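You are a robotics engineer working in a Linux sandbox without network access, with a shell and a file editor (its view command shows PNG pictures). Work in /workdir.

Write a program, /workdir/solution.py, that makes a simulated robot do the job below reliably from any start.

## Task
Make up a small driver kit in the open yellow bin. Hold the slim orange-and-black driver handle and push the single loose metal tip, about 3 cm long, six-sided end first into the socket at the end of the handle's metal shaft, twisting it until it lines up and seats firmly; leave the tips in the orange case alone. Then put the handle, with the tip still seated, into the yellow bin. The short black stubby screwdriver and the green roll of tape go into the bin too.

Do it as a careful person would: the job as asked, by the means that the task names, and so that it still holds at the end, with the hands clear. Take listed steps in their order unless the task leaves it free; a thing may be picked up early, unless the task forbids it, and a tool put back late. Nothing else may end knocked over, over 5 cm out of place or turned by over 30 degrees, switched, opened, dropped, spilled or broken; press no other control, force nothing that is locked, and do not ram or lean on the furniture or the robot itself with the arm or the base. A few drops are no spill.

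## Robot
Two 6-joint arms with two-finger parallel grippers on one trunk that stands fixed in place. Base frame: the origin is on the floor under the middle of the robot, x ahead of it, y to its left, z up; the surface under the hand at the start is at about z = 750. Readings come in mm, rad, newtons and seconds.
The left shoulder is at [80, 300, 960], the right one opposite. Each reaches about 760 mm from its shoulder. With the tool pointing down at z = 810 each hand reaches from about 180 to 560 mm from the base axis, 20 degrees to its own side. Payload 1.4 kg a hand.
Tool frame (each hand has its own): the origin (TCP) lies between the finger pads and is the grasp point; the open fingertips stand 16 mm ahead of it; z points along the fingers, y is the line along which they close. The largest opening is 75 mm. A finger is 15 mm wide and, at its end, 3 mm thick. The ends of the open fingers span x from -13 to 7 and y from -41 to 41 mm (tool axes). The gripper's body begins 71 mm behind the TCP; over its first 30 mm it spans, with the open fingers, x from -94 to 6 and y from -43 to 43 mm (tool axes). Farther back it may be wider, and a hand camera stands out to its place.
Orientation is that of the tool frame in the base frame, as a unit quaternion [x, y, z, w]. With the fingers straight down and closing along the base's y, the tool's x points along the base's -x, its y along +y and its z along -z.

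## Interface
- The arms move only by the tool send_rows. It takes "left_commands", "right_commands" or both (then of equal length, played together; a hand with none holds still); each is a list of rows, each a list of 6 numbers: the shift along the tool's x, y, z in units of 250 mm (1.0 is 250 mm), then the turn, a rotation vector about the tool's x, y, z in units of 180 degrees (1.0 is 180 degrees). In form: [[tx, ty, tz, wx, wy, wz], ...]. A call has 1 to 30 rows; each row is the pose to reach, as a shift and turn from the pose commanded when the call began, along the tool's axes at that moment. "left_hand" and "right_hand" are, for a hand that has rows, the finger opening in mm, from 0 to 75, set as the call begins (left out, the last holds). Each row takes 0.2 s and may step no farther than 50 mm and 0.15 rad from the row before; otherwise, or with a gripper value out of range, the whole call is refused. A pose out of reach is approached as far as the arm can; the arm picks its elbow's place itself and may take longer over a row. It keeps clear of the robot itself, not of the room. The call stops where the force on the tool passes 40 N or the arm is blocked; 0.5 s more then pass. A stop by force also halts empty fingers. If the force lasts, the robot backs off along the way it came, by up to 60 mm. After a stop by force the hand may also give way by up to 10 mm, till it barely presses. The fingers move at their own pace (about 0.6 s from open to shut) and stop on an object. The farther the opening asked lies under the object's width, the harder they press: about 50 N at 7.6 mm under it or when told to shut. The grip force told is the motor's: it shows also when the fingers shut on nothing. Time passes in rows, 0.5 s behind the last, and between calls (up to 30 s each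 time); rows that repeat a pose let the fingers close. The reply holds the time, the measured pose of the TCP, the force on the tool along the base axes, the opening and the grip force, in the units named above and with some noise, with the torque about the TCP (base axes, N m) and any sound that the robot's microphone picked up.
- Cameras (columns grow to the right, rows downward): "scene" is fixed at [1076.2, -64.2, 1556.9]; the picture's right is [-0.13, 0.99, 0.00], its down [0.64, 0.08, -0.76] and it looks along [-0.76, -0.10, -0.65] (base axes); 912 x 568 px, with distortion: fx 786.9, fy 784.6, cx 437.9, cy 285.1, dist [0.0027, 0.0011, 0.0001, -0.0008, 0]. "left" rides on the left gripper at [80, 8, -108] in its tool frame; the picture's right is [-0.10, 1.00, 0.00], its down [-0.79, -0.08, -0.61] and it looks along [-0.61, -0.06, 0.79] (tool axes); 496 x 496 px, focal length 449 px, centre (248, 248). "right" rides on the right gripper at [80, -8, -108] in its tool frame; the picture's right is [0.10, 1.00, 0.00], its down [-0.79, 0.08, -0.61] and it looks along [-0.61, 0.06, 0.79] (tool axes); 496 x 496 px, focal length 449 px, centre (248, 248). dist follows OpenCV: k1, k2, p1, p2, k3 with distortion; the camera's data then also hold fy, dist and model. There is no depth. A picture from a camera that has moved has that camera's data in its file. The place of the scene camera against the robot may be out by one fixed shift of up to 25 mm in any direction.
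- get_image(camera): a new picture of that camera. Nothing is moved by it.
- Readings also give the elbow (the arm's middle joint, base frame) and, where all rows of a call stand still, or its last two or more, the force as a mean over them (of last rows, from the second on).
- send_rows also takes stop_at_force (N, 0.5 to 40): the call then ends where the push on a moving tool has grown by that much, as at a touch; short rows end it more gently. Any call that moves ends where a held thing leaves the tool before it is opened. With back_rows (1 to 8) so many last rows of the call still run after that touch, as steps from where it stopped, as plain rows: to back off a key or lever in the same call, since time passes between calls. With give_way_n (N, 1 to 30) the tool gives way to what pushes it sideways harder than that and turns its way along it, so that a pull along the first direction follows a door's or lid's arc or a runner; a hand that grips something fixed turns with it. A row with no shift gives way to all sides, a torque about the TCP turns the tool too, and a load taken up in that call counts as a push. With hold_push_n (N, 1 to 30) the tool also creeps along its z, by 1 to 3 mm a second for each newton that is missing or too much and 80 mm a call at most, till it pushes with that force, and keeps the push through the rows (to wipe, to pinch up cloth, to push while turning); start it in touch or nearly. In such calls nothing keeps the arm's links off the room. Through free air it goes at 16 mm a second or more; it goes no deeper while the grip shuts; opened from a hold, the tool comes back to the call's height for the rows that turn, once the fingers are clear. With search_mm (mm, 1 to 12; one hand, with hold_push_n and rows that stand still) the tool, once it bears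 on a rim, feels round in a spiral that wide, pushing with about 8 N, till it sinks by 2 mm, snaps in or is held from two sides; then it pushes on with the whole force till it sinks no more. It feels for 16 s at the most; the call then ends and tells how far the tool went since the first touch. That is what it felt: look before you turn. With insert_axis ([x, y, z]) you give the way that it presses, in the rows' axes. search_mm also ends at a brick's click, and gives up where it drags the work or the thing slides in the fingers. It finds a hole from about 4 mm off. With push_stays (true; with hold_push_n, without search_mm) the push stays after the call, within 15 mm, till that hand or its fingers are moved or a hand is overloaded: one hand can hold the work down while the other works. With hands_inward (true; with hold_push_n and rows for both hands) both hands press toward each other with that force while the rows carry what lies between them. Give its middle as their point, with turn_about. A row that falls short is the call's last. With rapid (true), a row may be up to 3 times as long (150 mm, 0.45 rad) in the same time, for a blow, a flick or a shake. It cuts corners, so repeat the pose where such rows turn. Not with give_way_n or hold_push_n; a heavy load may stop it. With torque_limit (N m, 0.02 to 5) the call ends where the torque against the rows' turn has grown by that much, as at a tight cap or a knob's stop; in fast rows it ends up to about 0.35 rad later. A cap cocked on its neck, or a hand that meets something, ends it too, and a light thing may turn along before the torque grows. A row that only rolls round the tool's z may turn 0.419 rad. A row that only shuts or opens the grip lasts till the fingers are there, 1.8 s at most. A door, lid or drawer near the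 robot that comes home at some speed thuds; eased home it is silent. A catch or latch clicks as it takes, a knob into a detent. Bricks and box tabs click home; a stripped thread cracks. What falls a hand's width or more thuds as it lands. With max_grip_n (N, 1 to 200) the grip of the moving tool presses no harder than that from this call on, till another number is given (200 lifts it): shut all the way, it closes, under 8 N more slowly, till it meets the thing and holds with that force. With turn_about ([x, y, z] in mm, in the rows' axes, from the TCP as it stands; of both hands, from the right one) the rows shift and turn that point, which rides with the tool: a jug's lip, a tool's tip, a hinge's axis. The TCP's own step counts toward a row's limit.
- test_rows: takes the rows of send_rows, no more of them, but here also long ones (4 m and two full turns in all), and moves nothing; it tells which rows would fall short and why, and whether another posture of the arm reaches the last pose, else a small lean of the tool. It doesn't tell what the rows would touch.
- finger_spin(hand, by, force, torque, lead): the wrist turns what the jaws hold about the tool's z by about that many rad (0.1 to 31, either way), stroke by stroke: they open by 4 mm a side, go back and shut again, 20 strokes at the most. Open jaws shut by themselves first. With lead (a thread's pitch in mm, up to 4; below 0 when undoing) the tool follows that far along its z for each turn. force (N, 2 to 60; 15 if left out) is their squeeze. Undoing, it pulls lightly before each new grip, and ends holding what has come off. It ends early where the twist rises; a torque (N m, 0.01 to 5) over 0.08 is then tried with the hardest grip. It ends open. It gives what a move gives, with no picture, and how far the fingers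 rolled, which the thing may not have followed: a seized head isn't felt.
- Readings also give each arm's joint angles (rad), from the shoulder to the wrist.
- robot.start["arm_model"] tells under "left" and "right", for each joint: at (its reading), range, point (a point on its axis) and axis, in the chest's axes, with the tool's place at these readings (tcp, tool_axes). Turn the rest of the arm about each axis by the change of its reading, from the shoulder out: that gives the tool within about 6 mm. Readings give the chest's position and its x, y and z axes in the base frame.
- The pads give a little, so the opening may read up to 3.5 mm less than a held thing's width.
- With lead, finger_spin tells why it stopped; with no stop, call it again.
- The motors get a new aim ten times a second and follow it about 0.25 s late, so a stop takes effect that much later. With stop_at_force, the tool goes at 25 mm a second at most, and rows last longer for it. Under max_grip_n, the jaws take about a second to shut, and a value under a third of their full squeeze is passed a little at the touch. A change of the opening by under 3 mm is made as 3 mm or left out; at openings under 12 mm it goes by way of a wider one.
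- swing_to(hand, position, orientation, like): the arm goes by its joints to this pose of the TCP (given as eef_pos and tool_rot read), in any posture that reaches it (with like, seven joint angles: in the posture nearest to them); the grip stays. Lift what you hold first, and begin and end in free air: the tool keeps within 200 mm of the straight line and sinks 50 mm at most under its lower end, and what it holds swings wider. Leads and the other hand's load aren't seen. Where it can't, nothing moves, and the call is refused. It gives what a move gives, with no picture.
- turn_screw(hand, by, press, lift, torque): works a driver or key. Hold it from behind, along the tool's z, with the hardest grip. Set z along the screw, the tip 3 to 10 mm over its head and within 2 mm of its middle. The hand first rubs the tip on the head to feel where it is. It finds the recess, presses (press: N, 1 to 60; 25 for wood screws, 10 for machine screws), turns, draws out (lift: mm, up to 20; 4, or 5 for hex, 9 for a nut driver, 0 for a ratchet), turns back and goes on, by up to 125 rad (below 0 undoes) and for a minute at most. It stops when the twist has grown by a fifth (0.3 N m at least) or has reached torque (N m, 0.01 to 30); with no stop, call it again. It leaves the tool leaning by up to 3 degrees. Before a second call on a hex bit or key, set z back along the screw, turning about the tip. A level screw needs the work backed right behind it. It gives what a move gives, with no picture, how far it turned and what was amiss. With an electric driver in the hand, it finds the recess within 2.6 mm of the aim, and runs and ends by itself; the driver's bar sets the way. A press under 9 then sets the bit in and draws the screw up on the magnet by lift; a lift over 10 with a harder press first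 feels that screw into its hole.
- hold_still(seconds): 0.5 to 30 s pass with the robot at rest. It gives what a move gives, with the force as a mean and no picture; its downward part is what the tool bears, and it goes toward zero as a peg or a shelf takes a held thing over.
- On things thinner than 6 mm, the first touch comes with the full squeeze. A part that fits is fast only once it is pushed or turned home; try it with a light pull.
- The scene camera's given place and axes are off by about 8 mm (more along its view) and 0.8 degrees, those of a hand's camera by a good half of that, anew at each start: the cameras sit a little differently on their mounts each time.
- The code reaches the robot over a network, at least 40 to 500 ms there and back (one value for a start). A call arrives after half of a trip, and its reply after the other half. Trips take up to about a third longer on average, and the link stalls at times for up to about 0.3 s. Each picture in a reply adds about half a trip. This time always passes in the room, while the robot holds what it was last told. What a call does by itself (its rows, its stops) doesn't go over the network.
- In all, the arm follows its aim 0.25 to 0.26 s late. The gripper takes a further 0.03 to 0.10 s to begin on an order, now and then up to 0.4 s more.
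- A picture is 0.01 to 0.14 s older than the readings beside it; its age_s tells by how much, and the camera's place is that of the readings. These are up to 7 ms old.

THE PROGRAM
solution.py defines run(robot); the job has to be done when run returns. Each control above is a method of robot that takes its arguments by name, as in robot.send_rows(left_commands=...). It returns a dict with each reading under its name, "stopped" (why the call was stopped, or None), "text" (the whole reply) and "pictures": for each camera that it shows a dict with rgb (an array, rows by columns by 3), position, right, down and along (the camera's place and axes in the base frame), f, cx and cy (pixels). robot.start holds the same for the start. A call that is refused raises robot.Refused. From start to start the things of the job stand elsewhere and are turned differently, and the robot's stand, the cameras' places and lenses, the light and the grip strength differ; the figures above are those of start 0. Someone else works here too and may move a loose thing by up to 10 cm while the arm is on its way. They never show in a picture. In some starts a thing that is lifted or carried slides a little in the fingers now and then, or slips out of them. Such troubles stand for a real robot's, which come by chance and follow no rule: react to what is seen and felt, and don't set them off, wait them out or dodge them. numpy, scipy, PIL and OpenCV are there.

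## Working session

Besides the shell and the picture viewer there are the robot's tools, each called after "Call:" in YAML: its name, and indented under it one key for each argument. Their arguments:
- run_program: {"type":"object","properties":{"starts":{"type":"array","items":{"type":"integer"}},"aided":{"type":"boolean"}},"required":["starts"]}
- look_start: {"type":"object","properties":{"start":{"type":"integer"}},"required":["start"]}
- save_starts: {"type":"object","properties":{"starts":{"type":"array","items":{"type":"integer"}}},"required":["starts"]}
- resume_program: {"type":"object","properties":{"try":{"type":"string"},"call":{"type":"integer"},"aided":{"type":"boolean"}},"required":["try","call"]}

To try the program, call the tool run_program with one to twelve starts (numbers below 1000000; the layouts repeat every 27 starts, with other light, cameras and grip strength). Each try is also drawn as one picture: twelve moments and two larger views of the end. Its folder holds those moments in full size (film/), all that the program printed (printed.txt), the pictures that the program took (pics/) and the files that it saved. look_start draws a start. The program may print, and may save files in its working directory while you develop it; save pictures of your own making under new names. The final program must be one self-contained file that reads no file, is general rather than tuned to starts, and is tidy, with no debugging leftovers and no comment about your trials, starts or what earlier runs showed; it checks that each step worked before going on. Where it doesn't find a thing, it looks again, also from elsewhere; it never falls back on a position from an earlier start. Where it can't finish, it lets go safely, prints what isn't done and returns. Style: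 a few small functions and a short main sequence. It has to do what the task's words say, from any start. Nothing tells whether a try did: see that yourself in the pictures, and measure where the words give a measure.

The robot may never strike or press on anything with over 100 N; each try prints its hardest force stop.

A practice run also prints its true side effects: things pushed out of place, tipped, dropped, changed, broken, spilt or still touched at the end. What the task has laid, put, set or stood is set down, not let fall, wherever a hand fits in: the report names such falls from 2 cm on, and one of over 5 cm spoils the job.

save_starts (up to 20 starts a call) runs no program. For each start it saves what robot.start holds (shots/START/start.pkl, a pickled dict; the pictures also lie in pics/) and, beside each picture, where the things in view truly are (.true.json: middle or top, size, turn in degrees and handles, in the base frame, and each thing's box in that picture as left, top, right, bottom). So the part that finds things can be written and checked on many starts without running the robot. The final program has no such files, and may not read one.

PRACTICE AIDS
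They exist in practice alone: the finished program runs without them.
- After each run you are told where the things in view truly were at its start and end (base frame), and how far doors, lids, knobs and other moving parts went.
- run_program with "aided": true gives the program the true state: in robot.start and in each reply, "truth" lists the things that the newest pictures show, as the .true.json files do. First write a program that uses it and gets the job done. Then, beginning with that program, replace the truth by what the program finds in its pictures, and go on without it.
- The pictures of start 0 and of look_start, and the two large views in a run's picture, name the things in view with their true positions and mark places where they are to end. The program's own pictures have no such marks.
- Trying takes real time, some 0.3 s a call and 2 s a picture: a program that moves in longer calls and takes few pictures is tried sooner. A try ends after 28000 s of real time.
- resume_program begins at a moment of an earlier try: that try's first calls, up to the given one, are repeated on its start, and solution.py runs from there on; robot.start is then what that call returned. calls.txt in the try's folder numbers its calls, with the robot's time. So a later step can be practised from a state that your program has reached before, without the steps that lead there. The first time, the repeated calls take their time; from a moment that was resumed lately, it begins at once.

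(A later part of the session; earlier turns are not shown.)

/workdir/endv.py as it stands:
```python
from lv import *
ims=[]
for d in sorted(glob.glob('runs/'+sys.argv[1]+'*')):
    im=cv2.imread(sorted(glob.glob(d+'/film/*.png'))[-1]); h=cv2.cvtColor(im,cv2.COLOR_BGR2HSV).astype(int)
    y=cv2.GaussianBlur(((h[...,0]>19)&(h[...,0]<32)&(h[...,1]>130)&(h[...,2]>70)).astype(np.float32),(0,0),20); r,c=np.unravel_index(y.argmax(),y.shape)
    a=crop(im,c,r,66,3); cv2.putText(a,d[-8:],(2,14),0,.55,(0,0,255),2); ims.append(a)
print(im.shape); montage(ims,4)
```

Call:
run_program:
  starts: [134,135,136,137,138,139,140,141,143,144,145,146]

```text
start 134: the program ran to its end; ended at 652 s after 324 calls; force stops 0; side effects: none; picture: runs/073_start134/film.png
truly, at the start (base frame, mm): bit handle middle [470.0, 150.0, 759.0], turned -90.0 degrees; parts bin middle [507.0, -278.0, 816.0], turned 91.0 degrees; insulating tape middle [374.0, -31.0, 759.0], turned -2.0 degrees; stubby screwdriver middle [420.0, 278.0, 766.0], turned -27.0 degrees; tweezers leg middle [602.0, 303.0, 754.0], turned to -0.0 degrees (shut 0.0, open 6.0); tweezers middle [608.0, 306.0, 754.0], turned 90.0 degrees; T10 star bit middle [430.0, -65.0, 752.0], turned -90.0 degrees; steel parts dish middle [680.0, 350.0, 759.0], turned 86.0 degrees; small plastic cup middle [650.0, 530.0, 772.0], turned 90.0 degrees; foam swab middle [668.0, 584.0, 753.0], turned 1.0 degrees
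truly, at the end (base frame, mm): bit handle middle [489.0, -304.0, 765.0], turned -91.0 degrees; parts bin middle [511.0, -278.0, 816.0], turned 91.0 degrees; insulating tape middle [582.0, -294.0, 766.0], turned 22.0 degrees; stubby screwdriver middle [493.0, -257.0, 775.0], turned 175.0 degrees; tweezers leg middle [602.0, 303.0, 754.0], turned to -0.0 degrees (shut 0.0, open 6.0); tweezers middle [608.0, 306.0, 754.0], turned 90.0 degrees; bench socket switch middle [665.0, -499.0, 789.0], turned to -14.0 degrees (shut -14.0, open 14.0); small plastic cup middle [650.0, 530.0, 772.0], turned 90.0 degrees; foam swab middle [668.0, 584.0, 753.0], turned 1.0 degrees; steel parts dish middle [680.0, 350.0, 759.0], turned 86.0 degrees
truly, parts that move: tweezers leg turns from 0 (shut) to 6 (open) degrees: -0 at the start, -0 to -0 on the way, -0 at the end; disc drive eject button slides from 0 (shut) to 2 (open) mm: -0 at the start, -0 to -0 on the way, -0 at the end; bench socket switch turns from -14 (shut) to 14 (open) degrees: -14 at the start, -14 to -14 on the way, -14 at the end; disc drive tray slides from 0 (shut) to 95 (open) mm: 0 at the start, 0 to 0 on the way, 0 at the end; bit case lid turns from 0 (shut) to 180 (open) degrees: 180 at the start, 180 to 180 on the way, 180 at the end; fan rotor turns from 0 (shut) to 360 (open) degrees: 0 at the start, 0 to 0 on the way, 0 at the end
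Setback: a move was cut short: stopped in row 4 (right hand): the held thing left the tool; the commanded pose is now the measured one.

start 135: the program ran to its end; ended at 649 s after 286 calls; force stops 0; side effects: none; picture: runs/073_start135/film.png
truly, at the start (base frame, mm): bit handle middle [470.0, 0.0, 759.0], turned -90.0 degrees; parts bin middle [507.0, -428.0, 816.0], turned 91.0 degrees; insulating tape middle [485.0, -86.0, 759.0], turned -180.0 degrees; stubby screwdriver middle [458.0, 200.0, 766.0], turned -57.0 degrees; T10 star bit middle [430.0, -215.0, 752.0], turned -90.0 degrees; tweezers leg middle [602.0, 153.0, 754.0], turned to -0.0 degrees (shut 0.0, open 6.0); small plastic cup middle [650.0, 380.0, 772.0], turned 90.0 degrees; tweezers middle [608.0, 156.0, 754.0], turned 90.0 degrees; steel parts dish middle [680.0, 200.0, 759.0], turned 86.0 degrees; soldering iron plug middle [665.0, -570.0, 807.0], turned 90.0 degrees; soldering iron cord middle [781.0, -377.0, 778.0]; laptop bottom shell middle [781.0, -117.0, 775.0], turned 90.0 degrees; palm rest middle [802.0, -411.0, 756.0], turned 90.0 degrees; laptop display middle [796.0, -131.0, 758.0], turned 90.0 degrees; bench socket switch middle [665.0, -649.0, 789.0], turned to -14.0 degrees (shut -14.0, open 14.0)
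truly, at the end (base frame, mm): bit handle middle [487.0, -440.0, 766.0], turned -89.0 degrees; parts bin middle [505.0, -418.0, 816.0], turned 89.0 degrees; insulating tape middle [574.0, -383.0, 769.0], turned -114.0 degrees; stubby screwdriver middle [481.0, -393.0, 773.0], turned -179.0 degrees; small plastic cup middle [650.0, 380.0, 772.0], turned 90.0 degrees; soldering iron plug middle [665.0, -570.0, 807.0], turned 90.0 degrees
truly, parts that move: tweezers leg turns from 0 (shut) to 6 (open) degrees: -0 at the start, -0 to -0 on the way, -0 at the end; bench socket switch turns from -14 (shut) to 14 (open) degrees: -14 at the start, -14 to -14 on the way, -14 at the end; disc drive eject button slides from 0 (shut) to 2 (open) mm: -0 at the start, -0 to -0 on the way, -0 at the end; bit case lid turns from 0 (shut) to 180 (open) degrees: 180 at the start, 180 to 180 on the way, 180 at the end; disc drive tray slides from 0 (shut) to 95 (open) mm: 0 at the start, 0 to 0 on the way, 0 at the end; multimeter dial turns from 0 (shut) to 120 (open) degrees: 0 at the start, 0 to 0 on the way, 0 at the end

start 136: the program ran to its end; ended at 727 s after 330 calls; force stops 0; side effects: none; picture: runs/073_start136/film.png
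truly, at the start (base frame, mm): bit handle middle [470.0, 150.0, 759.0], turned -90.0 degrees; parts bin middle [507.0, -278.0, 816.0], turned 91.0 degrees; insulating tape middle [366.0, -22.0, 759.0], turned -26.0 degrees; stubby screwdriver middle [428.0, 233.0, 766.0], turned -57.0 degrees; tweezers leg middle [602.0, 303.0, 754.0], turned to -0.0 degrees (shut 0.0, open 6.0); tweezers middle [608.0, 306.0, 754.0], turned 90.0 degrees; T10 star bit middle [430.0, -65.0, 752.0], turned -90.0 degrees; steel parts dish middle [680.0, 350.0, 759.0], turned 86.0 degrees; soldering iron plug middle [665.0, -420.0, 807.0], turned 90.0 degrees; bench socket switch middle [665.0, -499.0, 789.0], turned to -14.0 degrees (shut -14.0, open 14.0)
truly, at the end (base frame, mm): bit handle middle [484.0, -314.0, 763.0], turned -90.0 degrees; parts bin middle [509.0, -280.0, 813.0], turned 91.0 degrees; insulating tape middle [575.0, -262.0, 763.0], turned -34.0 degrees; stubby screwdriver middle [493.0, -257.0, 770.0], turned 177.0 degrees; T10 star bit middle [430.0, -315.0, 763.0], turned -90.0 degrees; tweezers leg middle [602.0, 303.0, 754.0], turned to -0.0 degrees (shut 0.0, open 6.0); soldering iron plug middle [665.0, -420.0, 807.0], turned 90.0 degrees; tweezers middle [608.0, 306.0, 754.0], turned 90.0 degrees; bench socket switch middle [665.0, -499.0, 789.0], turned to -14.0 degrees (shut -14.0, open 14.0)
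truly, parts that move: tweezers leg turns from 0 (shut) to 6 (open) degrees: -0 at the start, -0 to -0 on the way, -0 at the end; bench socket switch turns from -14 (shut) to 14 (open) degrees: -14 at the start, -14 to -14 on the way, -14 at the end; disc drive eject button slides from 0 (shut) to 2 (open) mm: -0 at the start, -0 to -0 on the way, -0 at the end; bit case lid turns from 0 (shut) to 180 (open) degrees: 180 at the start, 180 to 180 on the way, 180 at the end; disc drive tray slides from 0 (shut) to 95 (open) mm: 0 at the start, 0 to 0 on the way, 0 at the end

start 137: the program ran to its end; ended at 922 s after 419 calls; force stops 0; side effects: none; picture: runs/073_start137/film.png
truly, at the start (base frame, mm): bit handle middle [470.0, 200.0, 759.0], turned -90.0 degrees; parts bin middle [507.0, -228.0, 816.0], turned 91.0 degrees; insulating tape middle [472.0, 119.0, 759.0], turned -102.0 degrees; stubby screwdriver middle [446.0, 276.0, 766.0], turned -81.0 degrees; tweezers leg middle [602.0, 353.0, 754.0], turned to -0.0 degrees (shut 0.0, open 6.0); tweezers middle [608.0, 356.0, 754.0], turned 90.0 degrees; steel parts dish middle [680.0, 400.0, 759.0], turned 86.0 degrees; T10 star bit middle [430.0, -15.0, 752.0], turned -90.0 degrees; soldering iron plug middle [665.0, -370.0, 807.0], turned 90.0 degrees; bench socket switch middle [665.0, -449.0, 789.0], turned to -14.0 degrees (shut -14.0, open 14.0)
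truly, at the end (base frame, mm): bit handle middle [484.0, -256.0, 763.0], turned -90.0 degrees; parts bin middle [508.0, -227.0, 812.0], turned 90.0 degrees; insulating tape middle [574.0, -200.0, 763.0], turned -74.0 degrees; stubby screwdriver middle [484.0, -211.0, 763.0], turned -172.0 degrees; soldering iron plug middle [665.0, -370.0, 807.0], turned 90.0 degrees; bench socket switch middle [665.0, -449.0, 789.0], turned to -14.0 degrees (shut -14.0, open 14.0)
truly, parts that move: tweezers leg turns from 0 (shut) to 6 (open) degrees: -0 at the start, -0 to -0 on the way, -0 at the end; bench socket switch turns from -14 (shut) to 14 (open) degrees: -14 at the start, -14 to -14 on the way, -14 at the end; disc drive tray slides from 0 (shut) to 95 (open) mm: 0 at the start, 0 to 0 on the way, 0 at the end; disc drive eject button slides from 0 (shut) to 2 (open) mm: -0 at the start, -0 to -0 on the way, -0 at the end; bit case lid turns from 0 (shut) to 180 (open) degrees: 180 at the start, 180 to 180 on the way, 180 at the end

start 138: the program ran to its end; ended at 1086 s after 582 calls; force stops 0; side effects: none; picture: runs/073_start138/film.png
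truly, at the start (base frame, mm): bit handle middle [420.0, 100.0, 759.0], turned -90.0 degrees; parts bin middle [457.0, -328.0, 816.0], turned 91.0 degrees; insulating tape middle [483.0, -12.0, 759.0], turned 19.0 degrees; stubby screwdriver middle [454.0, 191.0, 766.0], turned -33.0 degrees; tweezers leg middle [552.0, 253.0, 754.0], turned to -0.0 degrees (shut 0.0, open 6.0); tweezers middle [558.0, 256.0, 754.0], turned 90.0 degrees; T10 star bit middle [380.0, -115.0, 752.0], turned -90.0 degrees; steel parts dish middle [630.0, 300.0, 759.0], turned 86.0 degrees; small plastic cup middle [600.0, 480.0, 772.0], turned 90.0 degrees; foam swab middle [618.0, 534.0, 753.0], turned 1.0 degrees; modem card middle [778.0, 265.0, 754.0], turned 78.0 degrees; laptop speaker middle [783.0, 224.0, 756.0], turned 105.0 degrees; multimeter middle [662.0, 600.0, 770.0], turned 90.0 degrees; multimeter dial middle [669.0, 600.0, 783.0], turned to 0.0 degrees (shut 0.0, open 120.0); soldering iron cord middle [731.0, -277.0, 778.0]; bit case lid middle [815.0, 247.0, 753.0], turned to 180.0 degrees (shut 0.0, open 180.0)
truly, at the end (base frame, mm): bit handle middle [437.0, -350.0, 763.0], turned -90.0 degrees; parts bin middle [458.0, -326.0, 812.0], turned 92.0 degrees; insulating tape middle [521.0, -296.0, 763.0], turned 78.0 degrees; stubby screwdriver middle [443.0, -304.0, 770.0], turned -173.0 degrees; T10 star bit middle [383.0, -350.0, 763.0], turned -90.0 degrees; soldering iron plug middle [615.0, -470.0, 807.0], turned 90.0 degrees; small plastic cup middle [600.0, 480.0, 772.0], turned 90.0 degrees; tweezers leg middle [552.0, 253.0, 754.0], turned to -0.0 degrees (shut 0.0, open 6.0); foam swab middle [618.0, 534.0, 753.0], turned 1.0 degrees; bench socket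 switch middle [615.0, -549.0, 789.0], turned to -14.0 degrees (shut -14.0, open 14.0); tweezers middle [558.0, 256.0, 754.0], turned 90.0 degrees; steel parts dish middle [630.0, 300.0, 759.0], turned 86.0 degrees; multimeter dial middle [669.0, 600.0, 783.0], turned to 0.0 degrees (shut 0.0, open 120.0); multimeter middle [662.0, 600.0, 770.0], turned 90.0 degrees
truly, parts that move: tweezers leg turns from 0 (shut) to 6 (open) degrees: -0 at the start, -0 to -0 on the way, -0 at the end; multimeter dial turns from 0 (shut) to 120 (open) degrees: 0 at the start, 0 to 0 on the way, 0 at the end; bit case lid turns from 0 (shut) to 180 (open) degrees: 180 at the start, 180 to 180 on the way, 180 at the end; disc drive tray slides from 0 (shut) to 95 (open) mm: 0 at the start, 0 to 0 on the way, 0 at the end; bench socket switch turns from -14 (shut) to 14 (open) degrees: -14 at the start, -14 to -14 on the way, -14 at the end; disc drive eject button slides from 0 (shut) to 2 (open) mm: -0 at the start, -0 to -0 on the way, -0 at the end
Setback: the tip has slid in the fingers.
Setback: the socket is not to be seen.
Setback: the right hand does not hold the tip.

start 139: the program ran to its end; ended at 610 s after 277 calls; force stops 0; side effects: none; picture: runs/073_start139/film.png
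truly, at the start (base frame, mm): bit handle middle [370.0, 0.0, 759.0], turned -90.0 degrees; parts bin middle [407.0, -428.0, 816.0], turned 91.0 degrees; insulating tape middle [475.0, -46.0, 759.0], turned 20.0 degrees; stubby screwdriver middle [384.0, 131.0, 766.0], turned -123.0 degrees; T10 star bit middle [330.0, -215.0, 752.0], turned -90.0 degrees; small plastic cup middle [550.0, 380.0, 772.0], turned 90.0 degrees; tweezers leg middle [502.0, 153.0, 754.0], turned to -0.0 degrees (shut 0.0, open 6.0); tweezers middle [508.0, 156.0, 754.0], turned 90.0 degrees; foam swab middle [568.0, 434.0, 753.0], turned 1.0 degrees; steel parts dish middle [580.0, 200.0, 759.0], turned 86.0 degrees; soldering iron cord middle [681.0, -377.0, 778.0]; multimeter dial middle [619.0, 500.0, 783.0], turned to 0.0 degrees (shut 0.0, open 120.0); multimeter middle [612.0, 500.0, 770.0], turned 90.0 degrees; disc drive tray middle [683.0, -404.0, 764.0], slid to 0.0 (shut 0.0, open 95.0); soldering iron plug middle [565.0, -570.0, 807.0], turned 90.0 degrees; laptop bottom shell middle [681.0, -117.0, 775.0], turned 90.0 degrees
truly, at the end (base frame, mm): bit handle middle [385.0, -456.0, 766.0], turned -89.0 degrees; parts bin middle [407.0, -425.0, 816.0], turned 91.0 degrees; insulating tape middle [473.0, -396.0, 769.0], turned 81.0 degrees; stubby screwdriver middle [380.0, -397.0, 773.0], turned -178.0 degrees; T10 star bit middle [331.0, -457.0, 764.0], turned -89.0 degrees; small plastic cup middle [550.0, 380.0, 772.0], turned 90.0 degrees; foam swab middle [568.0, 434.0, 753.0], turned 1.0 degrees; soldering iron plug middle [565.0, -570.0, 807.0], turned 90.0 degrees; multimeter dial middle [619.0, 500.0, 783.0], turned to 0.0 degrees (shut 0.0, open 120.0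); multimeter middle [612.0, 500.0, 770.0], turned 90.0 degrees; bench socket switch middle [565.0, -649.0, 789.0], turned to -14.0 degrees (shut -14.0, open 14.0); tweezers leg middle [502.0, 153.0, 754.0], turned to -0.0 degrees (shut 0.0, open 6.0); tweezers middle [508.0, 156.0, 754.0], turned 90.0 degrees; soldering iron cord middle [679.0, -377.0, 779.0]; steel parts dish middle [580.0, 200.0, 759.0], turned 86.0 degrees; disc drive tray middle [683.0, -404.0, 764.0], slid to 0.0 (shut 0.0, open 95.0)
truly, parts that move: tweezers leg turns from 0 (shut) to 6 (open) degrees: -0 at the start, -0 to -0 on the way, -0 at the end; multimeter dial turns from 0 (shut) to 120 (open) degrees: 0 at the start, 0 to 0 on the way, 0 at the end; disc drive tray slides from 0 (shut) to 95 (open) mm: 0 at the start, 0 to 0 on the way, 0 at the end; bench socket switch turns from -14 (shut) to 14 (open) degrees: -14 at the start, -14 to -14 on the way, -14 at the end; disc drive eject button slides from 0 (shut) to 2 (open) mm: -0 at the start, -0 to -0 on the way, -0 at the end; bit case lid turns from 0 (shut) to 180 (open) degrees: 180 at the start, 180 to 180 on the way, 180 at the end

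start 140: the program ran to its end; ended at 810 s after 370 calls; force stops 0; side effects: none; picture: runs/073_start140/film.png
truly, at the start (base frame, mm): bit handle middle [470.0, 150.0, 759.0], turned -90.0 degrees; parts bin middle [507.0, -278.0, 816.0], turned 91.0 degrees; insulating tape middle [397.0, 214.0, 759.0], turned 165.0 degrees; stubby screwdriver middle [507.0, 369.0, 766.0], turned 6.0 degrees; tweezers leg middle [602.0, 303.0, 754.0], turned to -0.0 degrees (shut 0.0, open 6.0); tweezers middle [608.0, 306.0, 754.0], turned 90.0 degrees; T10 star bit middle [430.0, -65.0, 752.0], turned -90.0 degrees; steel parts dish middle [680.0, 350.0, 759.0], turned 86.0 degrees; small plastic cup middle [650.0, 530.0, 772.0], turned 90.0 degrees; foam swab middle [668.0, 584.0, 753.0], turned 1.0 degrees
truly, at the end (base frame, mm): bit handle middle [487.0, -304.0, 763.0], turned -89.0 degrees; parts bin middle [509.0, -275.0, 812.0], turned 92.0 degrees; insulating tape middle [571.0, -240.0, 763.0], turned -160.0 degrees; stubby screwdriver middle [485.0, -255.0, 770.0], turned -179.0 degrees; tweezers leg middle [602.0, 303.0, 754.0], turned to -0.0 degrees (shut 0.0, open 6.0); tweezers middle [608.0, 306.0, 754.0], turned 90.0 degrees; bench socket switch middle [665.0, -499.0, 789.0], turned to -14.0 degrees (shut -14.0, open 14.0); small plastic cup middle [650.0, 530.0, 772.0], turned 90.0 degrees; foam swab middle [668.0, 584.0, 753.0], turned 1.0 degrees; steel parts dish middle [680.0, 350.0, 759.0], turned 86.0 degrees
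truly, parts that move: tweezers leg turns from 0 (shut) to 6 (open) degrees: -0 at the start, -0 to -0 on the way, -0 at the end; disc drive eject button slides from 0 (shut) to 2 (open) mm: -0 at the start, -0 to -0 on the way, -0 at the end; disc drive tray slides from 0 (shut) to 95 (open) mm: 0 at the start, 0 to 0 on the way, 0 at the end; bit case lid turns from 0 (shut) to 180 (open) degrees: 180 at the start, 180 to 180 on the way, 180 at the end; bench socket switch turns from -14 (shut) to 14 (open) degrees: -14 at the start, -14 to -14 on the way, -14 at the end
Setback: the right hand does not hold the tip.

start 141: the program ran to its end; ended at 717 s after 311 calls; force stops 0; side effects: none; picture: runs/073_start141/film.png
truly, at the start (base frame, mm): bit handle middle [420.0, 100.0, 759.0], turned -90.0 degrees; parts bin middle [457.0, -328.0, 816.0], turned 91.0 degrees; insulating tape middle [376.0, -34.0, 759.0], turned -82.0 degrees; stubby screwdriver middle [320.0, 210.0, 766.0], turned 53.0 degrees; tweezers leg middle [552.0, 253.0, 754.0], turned to -0.0 degrees (shut 0.0, open 6.0); tweezers middle [558.0, 256.0, 754.0], turned 90.0 degrees; T10 star bit middle [380.0, -115.0, 752.0], turned -90.0 degrees; steel parts dish middle [630.0, 300.0, 759.0], turned 86.0 degrees; soldering iron plug middle [615.0, -470.0, 807.0], turned 90.0 degrees; modem card middle [778.0, 265.0, 754.0], turned 78.0 degrees; bench socket switch middle [615.0, -549.0, 789.0], turned to -14.0 degrees (shut -14.0, open 14.0); laptop speaker middle [783.0, 224.0, 756.0], turned 105.0 degrees; soldering iron cord middle [731.0, -277.0, 778.0]; bit case lid middle [815.0, 247.0, 753.0], turned to 180.0 degrees (shut 0.0, open 180.0); disc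 drive tray middle [733.0, -304.0, 764.0], slid to 0.0 (shut 0.0, open 95.0)
truly, at the end (base frame, mm): bit handle middle [445.0, -343.0, 763.0], turned -88.0 degrees; parts bin middle [460.0, -320.0, 812.0], turned 94.0 degrees; insulating tape middle [538.0, -327.0, 763.0], turned -44.0 degrees; stubby screwdriver middle [443.0, -285.0, 770.0], turned -177.0 degrees; soldering iron plug middle [615.0, -470.0, 807.0], turned 90.0 degrees; bench socket switch middle [615.0, -549.0, 789.0], turned to -14.0 degrees (shut -14.0, open 14.0)
truly, parts that move: tweezers leg turns from 0 (shut) to 6 (open) degrees: -0 at the start, -0 to -0 on the way, -0 at the end; bench socket switch turns from -14 (shut) to 14 (open) degrees: -14 at the start, -14 to -14 on the way, -14 at the end; bit case lid turns from 0 (shut) to 180 (open) degrees: 180 at the start, 180 to 180 on the way, 180 at the end; disc drive tray slides from 0 (shut) to 95 (open) mm: 0 at the start, 0 to 0 on the way, 0 at the end; disc drive eject button slides from 0 (shut) to 2 (open) mm: -0 at the start, -0 to -0 on the way, -0 at the end

start 143: the program ran to its end; ended at 575 s after 276 calls; force stops 0; side effects: none; picture: runs/073_start143/film.png
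truly, at the start (base frame, mm): bit handle middle [520.0, 100.0, 759.0], turned -90.0 degrees; parts bin middle [557.0, -328.0, 816.0], turned 91.0 degrees; insulating tape middle [548.0, 9.0, 759.0], turned -2.0 degrees; stubby screwdriver middle [457.0, 259.0, 766.0], turned 118.0 degrees; T10 star bit middle [480.0, -115.0, 752.0], turned -90.0 degrees; tweezers leg middle [652.0, 253.0, 754.0], turned to -0.0 degrees (shut 0.0, open 6.0); tweezers middle [658.0, 256.0, 754.0], turned 90.0 degrees; steel parts dish middle [730.0, 300.0, 759.0], turned 86.0 degrees; soldering iron plug middle [715.0, -470.0, 807.0], turned 90.0 degrees; small plastic cup middle [700.0, 480.0, 772.0], turned 90.0 degrees; foam swab middle [718.0, 534.0, 753.0], turned 1.0 degrees; soldering iron cord middle [831.0, -277.0, 778.0]
truly, at the end (base frame, mm): bit handle middle [546.0, -357.0, 763.0], turned -88.0 degrees; parts bin middle [559.0, -326.0, 813.0], turned 92.0 degrees; insulating tape middle [628.0, -338.0, 764.0], turned -46.0 degrees; stubby screwdriver middle [553.0, -296.0, 770.0], turned -178.0 degrees; soldering iron plug middle [715.0, -470.0, 807.0], turned 90.0 degrees
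truly, parts that move: tweezers leg turns from 0 (shut) to 6 (open) degrees: -0 at the start, -0 to -0 on the way, -0 at the end; disc drive tray slides from 0 (shut) to 95 (open) mm: 0 at the start, 0 to 0 on the way, 0 at the end; bench socket switch turns from -14 (shut) to 14 (open) degrees: -14 at the start, -14 to -14 on the way, -14 at the end; disc drive eject button slides from 0 (shut) to 2 (open) mm: -0 at the start, -0 to -0 on the way, -0 at the end; bit case lid turns from 0 (shut) to 180 (open) degrees: 180 at the start, 180 to 180 on the way, 180 at the end; multimeter dial turns from 0 (shut) to 120 (open) degrees: 0 at the start, 0 to 0 on the way, 0 at the end

start 144: the program ran to its end; ended at 610 s after 328 calls; force stops 0; side effects: none; picture: runs/073_start144/film.png
truly, at the start (base frame, mm): bit handle middle [470.0, 200.0, 759.0], turned -90.0 degrees; parts bin middle [507.0, -228.0, 816.0], turned 91.0 degrees; insulating tape middle [472.0, 128.0, 759.0], turned 85.0 degrees; stubby screwdriver middle [416.0, 439.0, 766.0], turned -131.0 degrees; tweezers leg middle [602.0, 353.0, 754.0], turned to -0.0 degrees (shut 0.0, open 6.0); tweezers middle [608.0, 356.0, 754.0], turned 90.0 degrees; steel parts dish middle [680.0, 400.0, 759.0], turned 86.0 degrees; T10 star bit middle [430.0, -15.0, 752.0], turned -90.0 degrees; soldering iron plug middle [665.0, -370.0, 807.0], turned 90.0 degrees; small plastic cup middle [650.0, 580.0, 772.0], turned 90.0 degrees; bench socket switch middle [665.0, -449.0, 789.0], turned to -14.0 degrees (shut -14.0, open 14.0)
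truly, at the end (base frame, mm): bit handle middle [489.0, -265.0, 765.0], turned -89.0 degrees; parts bin middle [513.0, -230.0, 816.0], turned 90.0 degrees; insulating tape middle [586.0, -234.0, 767.0], turned 104.0 degrees; stubby screwdriver middle [501.0, -223.0, 774.0], turned -175.0 degrees; T10 star bit middle [434.0, -265.0, 765.0], turned -89.0 degrees; tweezers leg middle [602.0, 353.0, 754.0], turned to -0.0 degrees (shut 0.0, open 6.0); tweezers middle [608.0, 356.0, 754.0], turned 90.0 degrees; soldering iron plug middle [665.0, -370.0, 807.0], turned 90.0 degrees; bench socket switch middle [665.0, -449.0, 789.0], turned to -14.0 degrees (shut -14.0, open 14.0); small plastic cup middle [650.0, 580.0, 772.0], turned 90.0 degrees
truly, parts that move: tweezers leg turns from 0 (shut) to 6 (open) degrees: -0 at the start, -0 to -0 on the way, -0 at the end; bench socket switch turns from -14 (shut) to 14 (open) degrees: -14 at the start, -14 to -14 on the way, -14 at the end; disc drive eject button slides from 0 (shut) to 2 (open) mm: -0 at the start, -0 to -0 on the way, -0 at the end; disc drive tray slides from 0 (shut) to 95 (open) mm: 0 at the start, 0 to 0 on the way, 0 at the end; bit case lid turns from 0 (shut) to 180 (open) degrees: 180 at the start, 180 to 180 on the way, 180 at the end; multimeter dial turns from 0 (shut) to 120 (open) degrees: 0 at the start, 0 to 0 on the way, 0 at the end

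start 145: the program ran to its end; ended at 908 s after 376 calls; force stops 0; side effects: none; picture: runs/073_start145/film.png
truly, at the start (base frame, mm): bit handle middle [470.0, 200.0, 759.0], turned -90.0 degrees; parts bin middle [507.0, -228.0, 816.0], turned 91.0 degrees; insulating tape middle [542.0, 61.0, 759.0], turned -81.0 degrees; stubby screwdriver middle [569.0, 478.0, 766.0], turned -3.0 degrees; tweezers leg middle [602.0, 353.0, 754.0], turned to -0.0 degrees (shut 0.0, open 6.0); tweezers middle [608.0, 356.0, 754.0], turned 90.0 degrees; steel parts dish middle [680.0, 400.0, 759.0], turned 86.0 degrees; soldering iron plug middle [665.0, -370.0, 807.0], turned 90.0 degrees; small plastic cup middle [650.0, 580.0, 772.0], turned 90.0 degrees; bench socket switch middle [665.0, -449.0, 789.0], turned to -14.0 degrees (shut -14.0, open 14.0)
truly, at the end (base frame, mm): parts bin middle [509.0, -227.0, 812.0], turned 91.0 degrees; insulating tape middle [575.0, -208.0, 763.0], turned -57.0 degrees; tweezers leg middle [602.0, 353.0, 754.0], turned to -0.0 degrees (shut 0.0, open 6.0); tweezers middle [608.0, 356.0, 754.0], turned 90.0 degrees; soldering iron plug middle [665.0, -370.0, 807.0], turned 90.0 degrees; bench socket switch middle [665.0, -449.0, 789.0], turned to -14.0 degrees (shut -14.0, open 14.0); small plastic cup middle [650.0, 580.0, 772.0], turned 90.0 degrees; steel parts dish middle [680.0, 400.0, 759.0], turned 86.0 degrees
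truly, parts that move: tweezers leg turns from 0 (shut) to 6 (open) degrees: -0 at the start, -0 to -0 on the way, -0 at the end; bench socket switch turns from -14 (shut) to 14 (open) degrees: -14 at the start, -14 to -14 on the way, -14 at the end; disc drive tray slides from 0 (shut) to 95 (open) mm: 0 at the start, 0 to 0 on the way, 0 at the end; disc drive eject button slides from 0 (shut) to 2 (open) mm: -0 at the start, -0 to -0 on the way, -0 at the end; bit case lid turns from 0 (shut) to 180 (open) degrees: 180 at the start, 180 to 180 on the way, 180 at the end; fan rotor turns from 0 (shut) to 360 (open) degrees: 0 at the start, 0 to 0 on the way, 0 at the end

start 146: the program ran to its end; ended at 592 s after 311 calls; force stops 0; side effects: none; picture: runs/073_start146/film.png
truly, at the start (base frame, mm): bit handle middle [420.0, 0.0, 759.0], turned -90.0 degrees; parts bin middle [457.0, -428.0, 816.0], turned 91.0 degrees; insulating tape middle [333.0, -70.0, 759.0], turned 172.0 degrees; stubby screwdriver middle [502.0, 74.0, 766.0], turned -118.0 degrees; T10 star bit middle [380.0, -215.0, 752.0], turned -90.0 degrees; small plastic cup middle [600.0, 380.0, 772.0], turned 90.0 degrees; tweezers leg middle [552.0, 153.0, 754.0], turned to -0.0 degrees (shut 0.0, open 6.0); tweezers middle [558.0, 156.0, 754.0], turned 90.0 degrees; steel parts dish middle [630.0, 200.0, 759.0], turned 86.0 degrees; soldering iron cord middle [731.0, -377.0, 778.0]; disc drive tray middle [733.0, -404.0, 764.0], slid to 0.0 (shut 0.0, open 95.0); laptop bottom shell middle [731.0, -117.0, 775.0], turned 90.0 degrees; disc drive middle [744.0, -407.0, 765.0], turned 97.0 degrees; palm rest middle [752.0, -411.0, 756.0], turned 90.0 degrees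; laptop display middle [746.0, -131.0, 758.0], turned 90.0 degrees; display hinge rail middle [790.0, -315.0, 754.0], turned 177.0 degrees
truly, at the end (base frame, mm): bit handle middle [437.0, -457.0, 763.0], turned -88.0 degrees; parts bin middle [459.0, -426.0, 812.0], turned 91.0 degrees; insulating tape middle [531.0, -398.0, 767.0], turned -160.0 degrees; stubby screwdriver middle [438.0, -406.0, 770.0], turned -176.0 degrees; soldering iron plug middle [615.0, -570.0, 807.0], turned 90.0 degrees; bench socket switch middle [615.0, -649.0, 789.0], turned to -14.0 degrees (shut -14.0, open 14.0); tweezers leg middle [552.0, 153.0, 754.0], turned to -0.0 degrees (shut 0.0, open 6.0); tweezers middle [558.0, 156.0, 754.0], turned 90.0 degrees
truly, parts that move: tweezers leg turns from 0 (shut) to 6 (open) degrees: -0 at the start, -0 to -0 on the way, -0 at the end; disc drive tray slides from 0 (shut) to 95 (open) mm: 0 at the start, 0 to 0 on the way, 0 at the end; disc drive eject button slides from 0 (shut) to 2 (open) mm: -0 at the start, -0 to -0 on the way, -0 at the end; bit case lid turns from 0 (shut) to 180 (open) degrees: 180 at the start, 180 to 180 on the way, 180 at the end; bench socket switch turns from -14 (shut) to 14 (open) degrees: -14 at the start, -14 to -14 on the way, -14 at the end; fan rotor turns from 0 (shut) to 360 (open) degrees: 0 at the start, 0 to 0 on the way, 0 at the end; hinge leaf turns from 0 (shut) to 175 (open) degrees: -0 at the start, -0 to -0 on the way, -0 at the end
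```

```bash
cd /workdir; cat > /tmp/h5.py <<'E'
import sys,glob,cv2,numpy as np
ims=[]
for d in sorted(glob.glob(f'/workdir/runs/{sys.argv[1]}_*')):
    f=sorted(glob.glob(d+'/pics/*right*.png'),key=lambda s:int(s.split('/')[-1].split('_')[0]))[-1]
    im=cv2.imread(f)[0:330,60:440].copy(); im=cv2.resize(im,None,fx=1.25,fy=1.25); cv2.putText(im,d.split('_')[-1],(3,18),0,.7,(0,0,255),2); ims.append(im)
while len(ims)%4: ims.append(ims[0]*0)
cv2.imwrite('/tmp/b.png',np.vstack([np.hstack(ims[i:i+4]) for i in range(0,len(ims),4)]))
E
python /tmp/h5.py 073; python endv.py 073
```

```text
(400, 640, 3)
```

View /tmp/b.png

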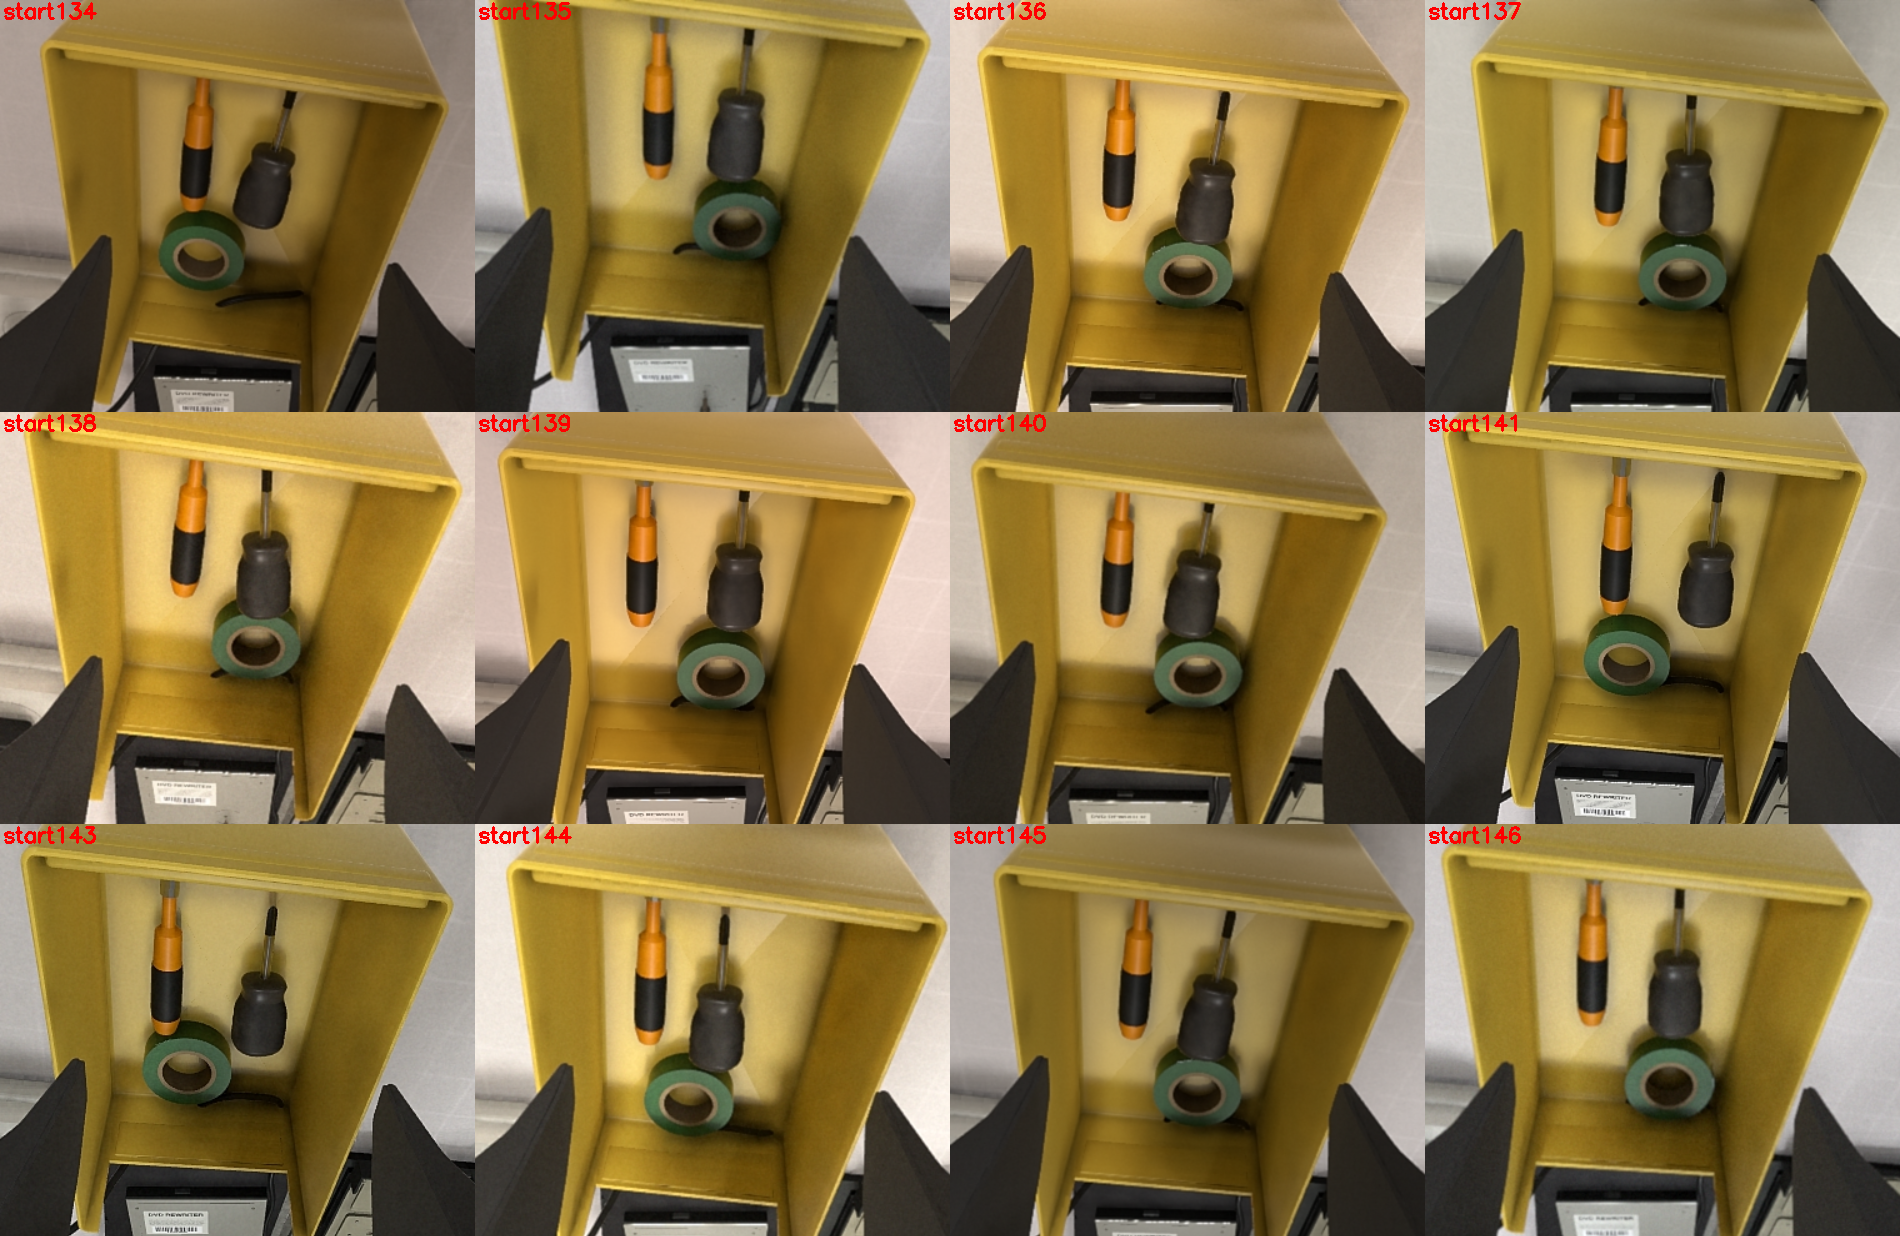

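View /tmp/a.png

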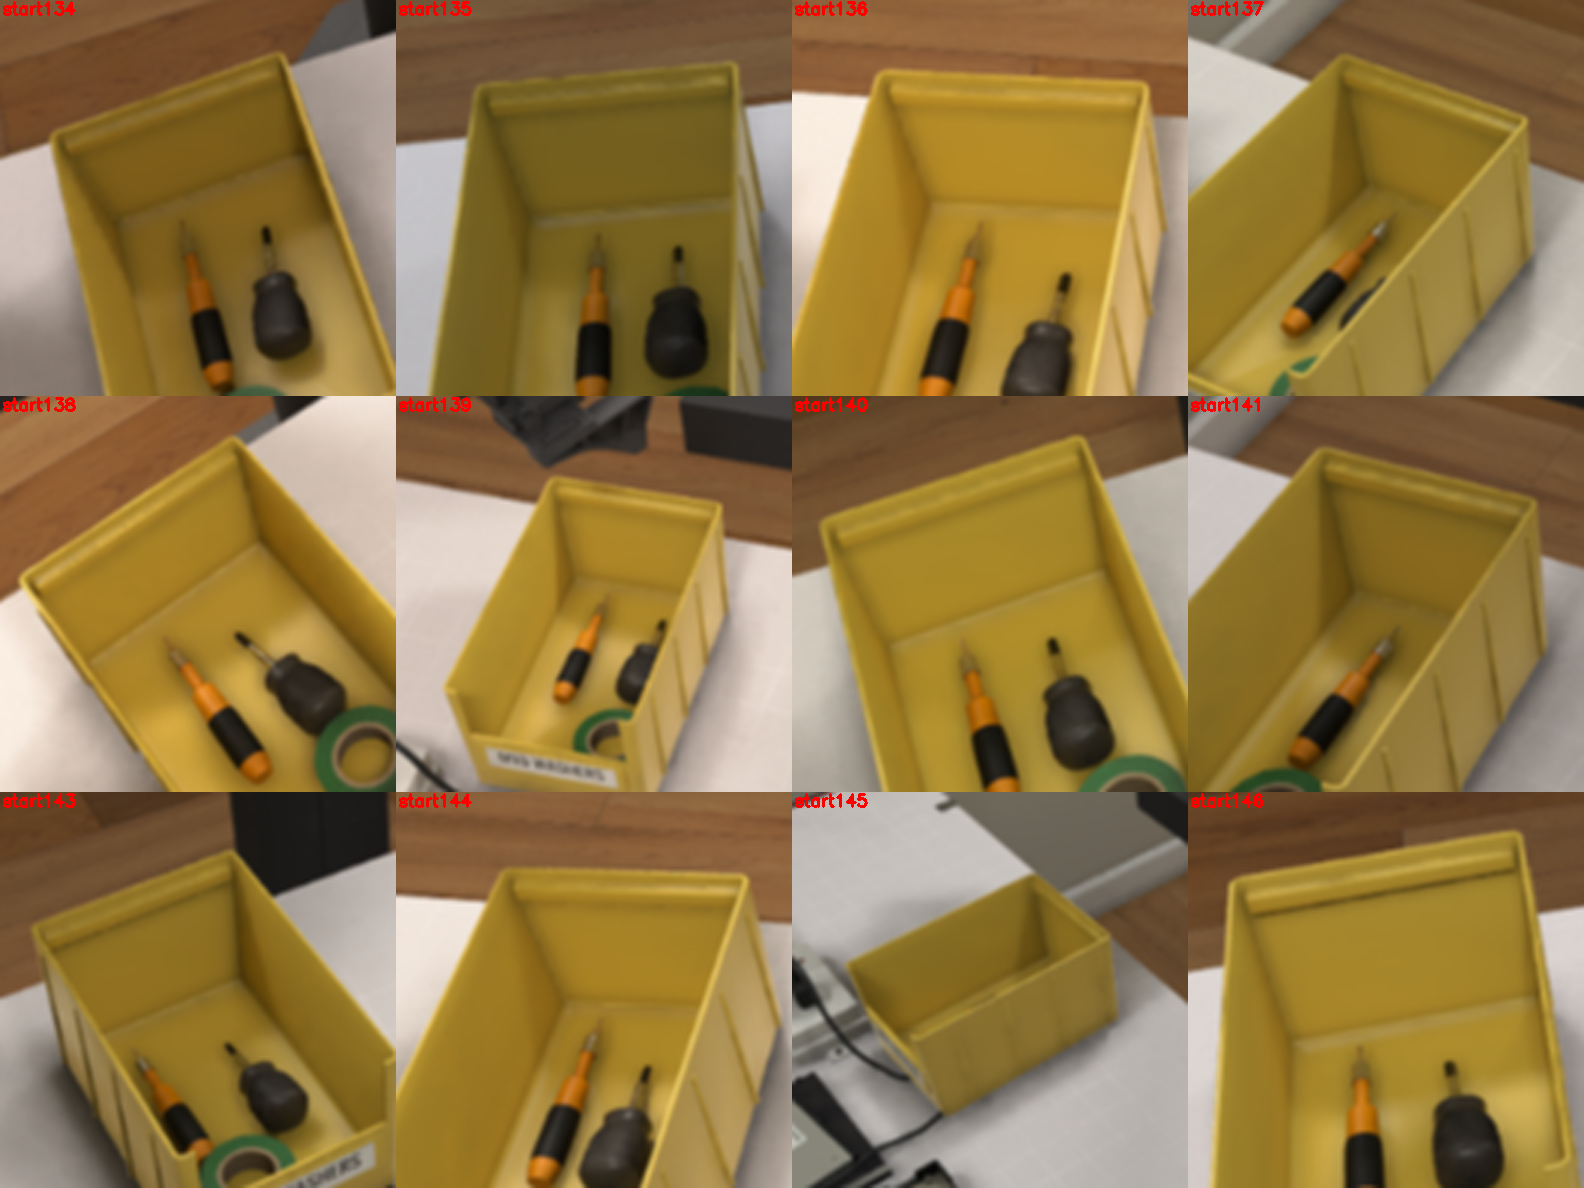

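```bash
cd /workdir; ls runs/073_start145/film; ls runs/073_start145/pics | grep png | tr '\n' ' '
```

```text
00_0s.png
01_17s.png
02_69s.png
03_95s.png
04_145s.png
05_221s.png
06_285s.png
07_398s.png
08_497s.png
09_608s.png
10_846s.png
11_908s.png
000_left.png 000_right.png 000_scene.png 010_scene.png 011_scene.png 015_right.png 016_scene.png 021_left.png 026_left.png 033_left.png 041_scene.png 046_right.png 047_scene.png 052_right.png 053_scene.png 058_right.png 059_scene.png 064_right.png 065_scene.png 070_right.png 071_scene.png 076_right.png 077_scene.png 086_right.png 087_scene.png 092_right.png 097_right.png 107_right.png 110_right.png 112_right.png 118_right.png 120_right.png 122_right.png 125_right.png 128_right.png 129_left.png 142_right.png 143_left.png 147_right.png 149_right.png 150_left.png 152_right.png 153_left.png 155_right.png 156_left.png 158_right.png 159_left.png 162_right.png 163_left.png 165_right.png 166_left.png 168_right.png 169_left.png 172_right.png 173_left.png 175_right.png 176_left.png 179_right.png 181_right.png 183_right.png 191_left.png 198_right.png 214_left.png 218_left.png 227_right.png 229_right.png 239_right.png 250_right.png 251_scene.png 255_left.png 259_left.png 265_left.png 267_left.png 275_right.png 291_left.png 296_left.png 305_right.png 307_right.png 316_right.png 327_right.png 328_scene.png 332_left.png 336_left.png 341_left.png 354_right.png 368_left.png 372_left.png 381_right.png 383_right.png 391_right.png 404_right.png 
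```

View /workdir/runs/073_start145/film.png

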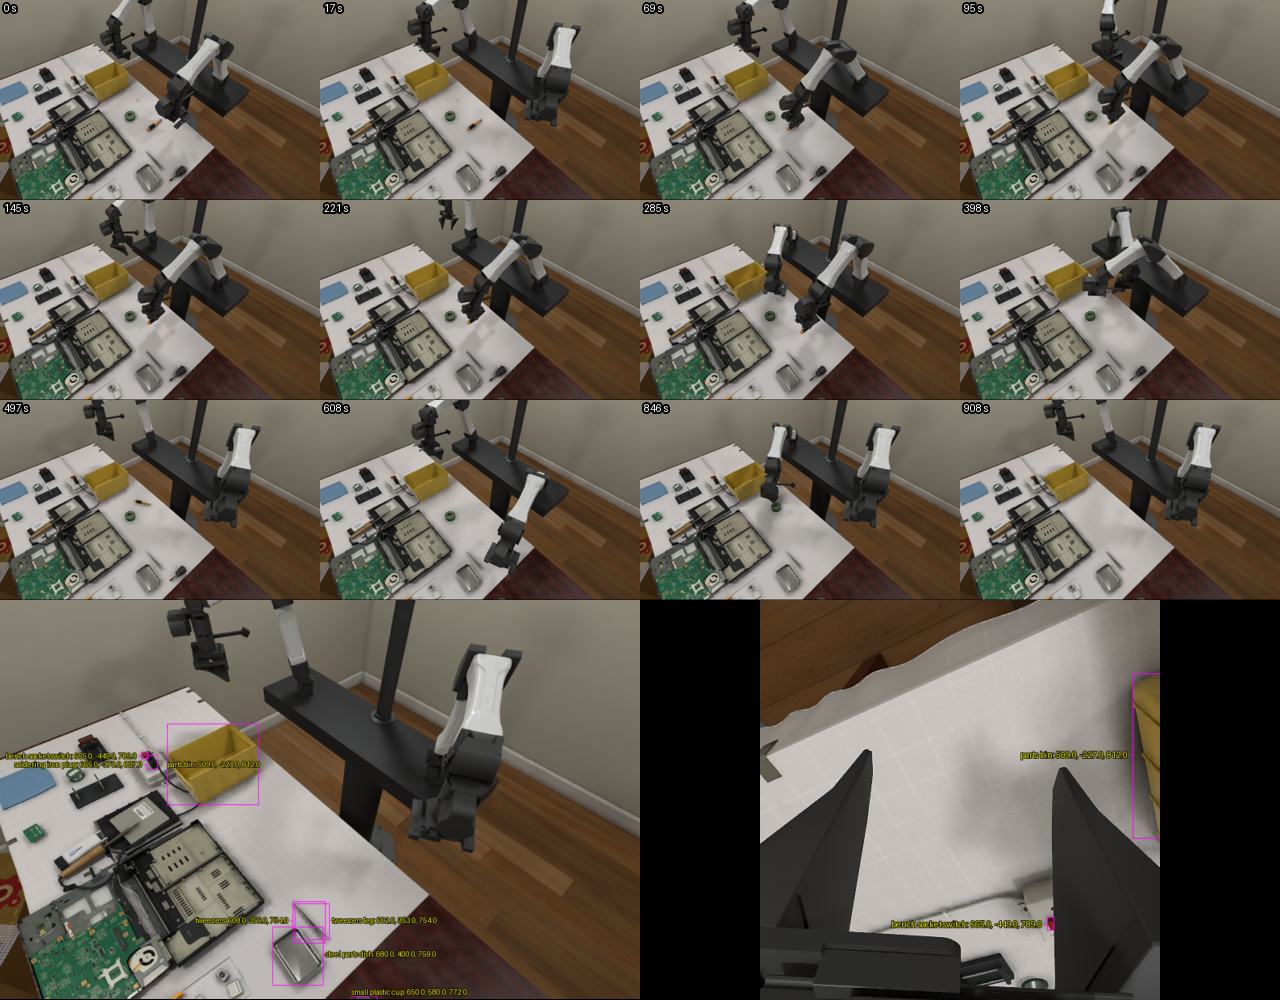

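```bash
cd /workdir/runs/073_start145/pics; python -c "
import cv2,numpy as np
cv2.imwrite('/tmp/a.png',np.hstack([cv2.imread(f+'.png') for f in ('191_left','229_right','239_right','250_right')]))"
```

```text
(no output)
```

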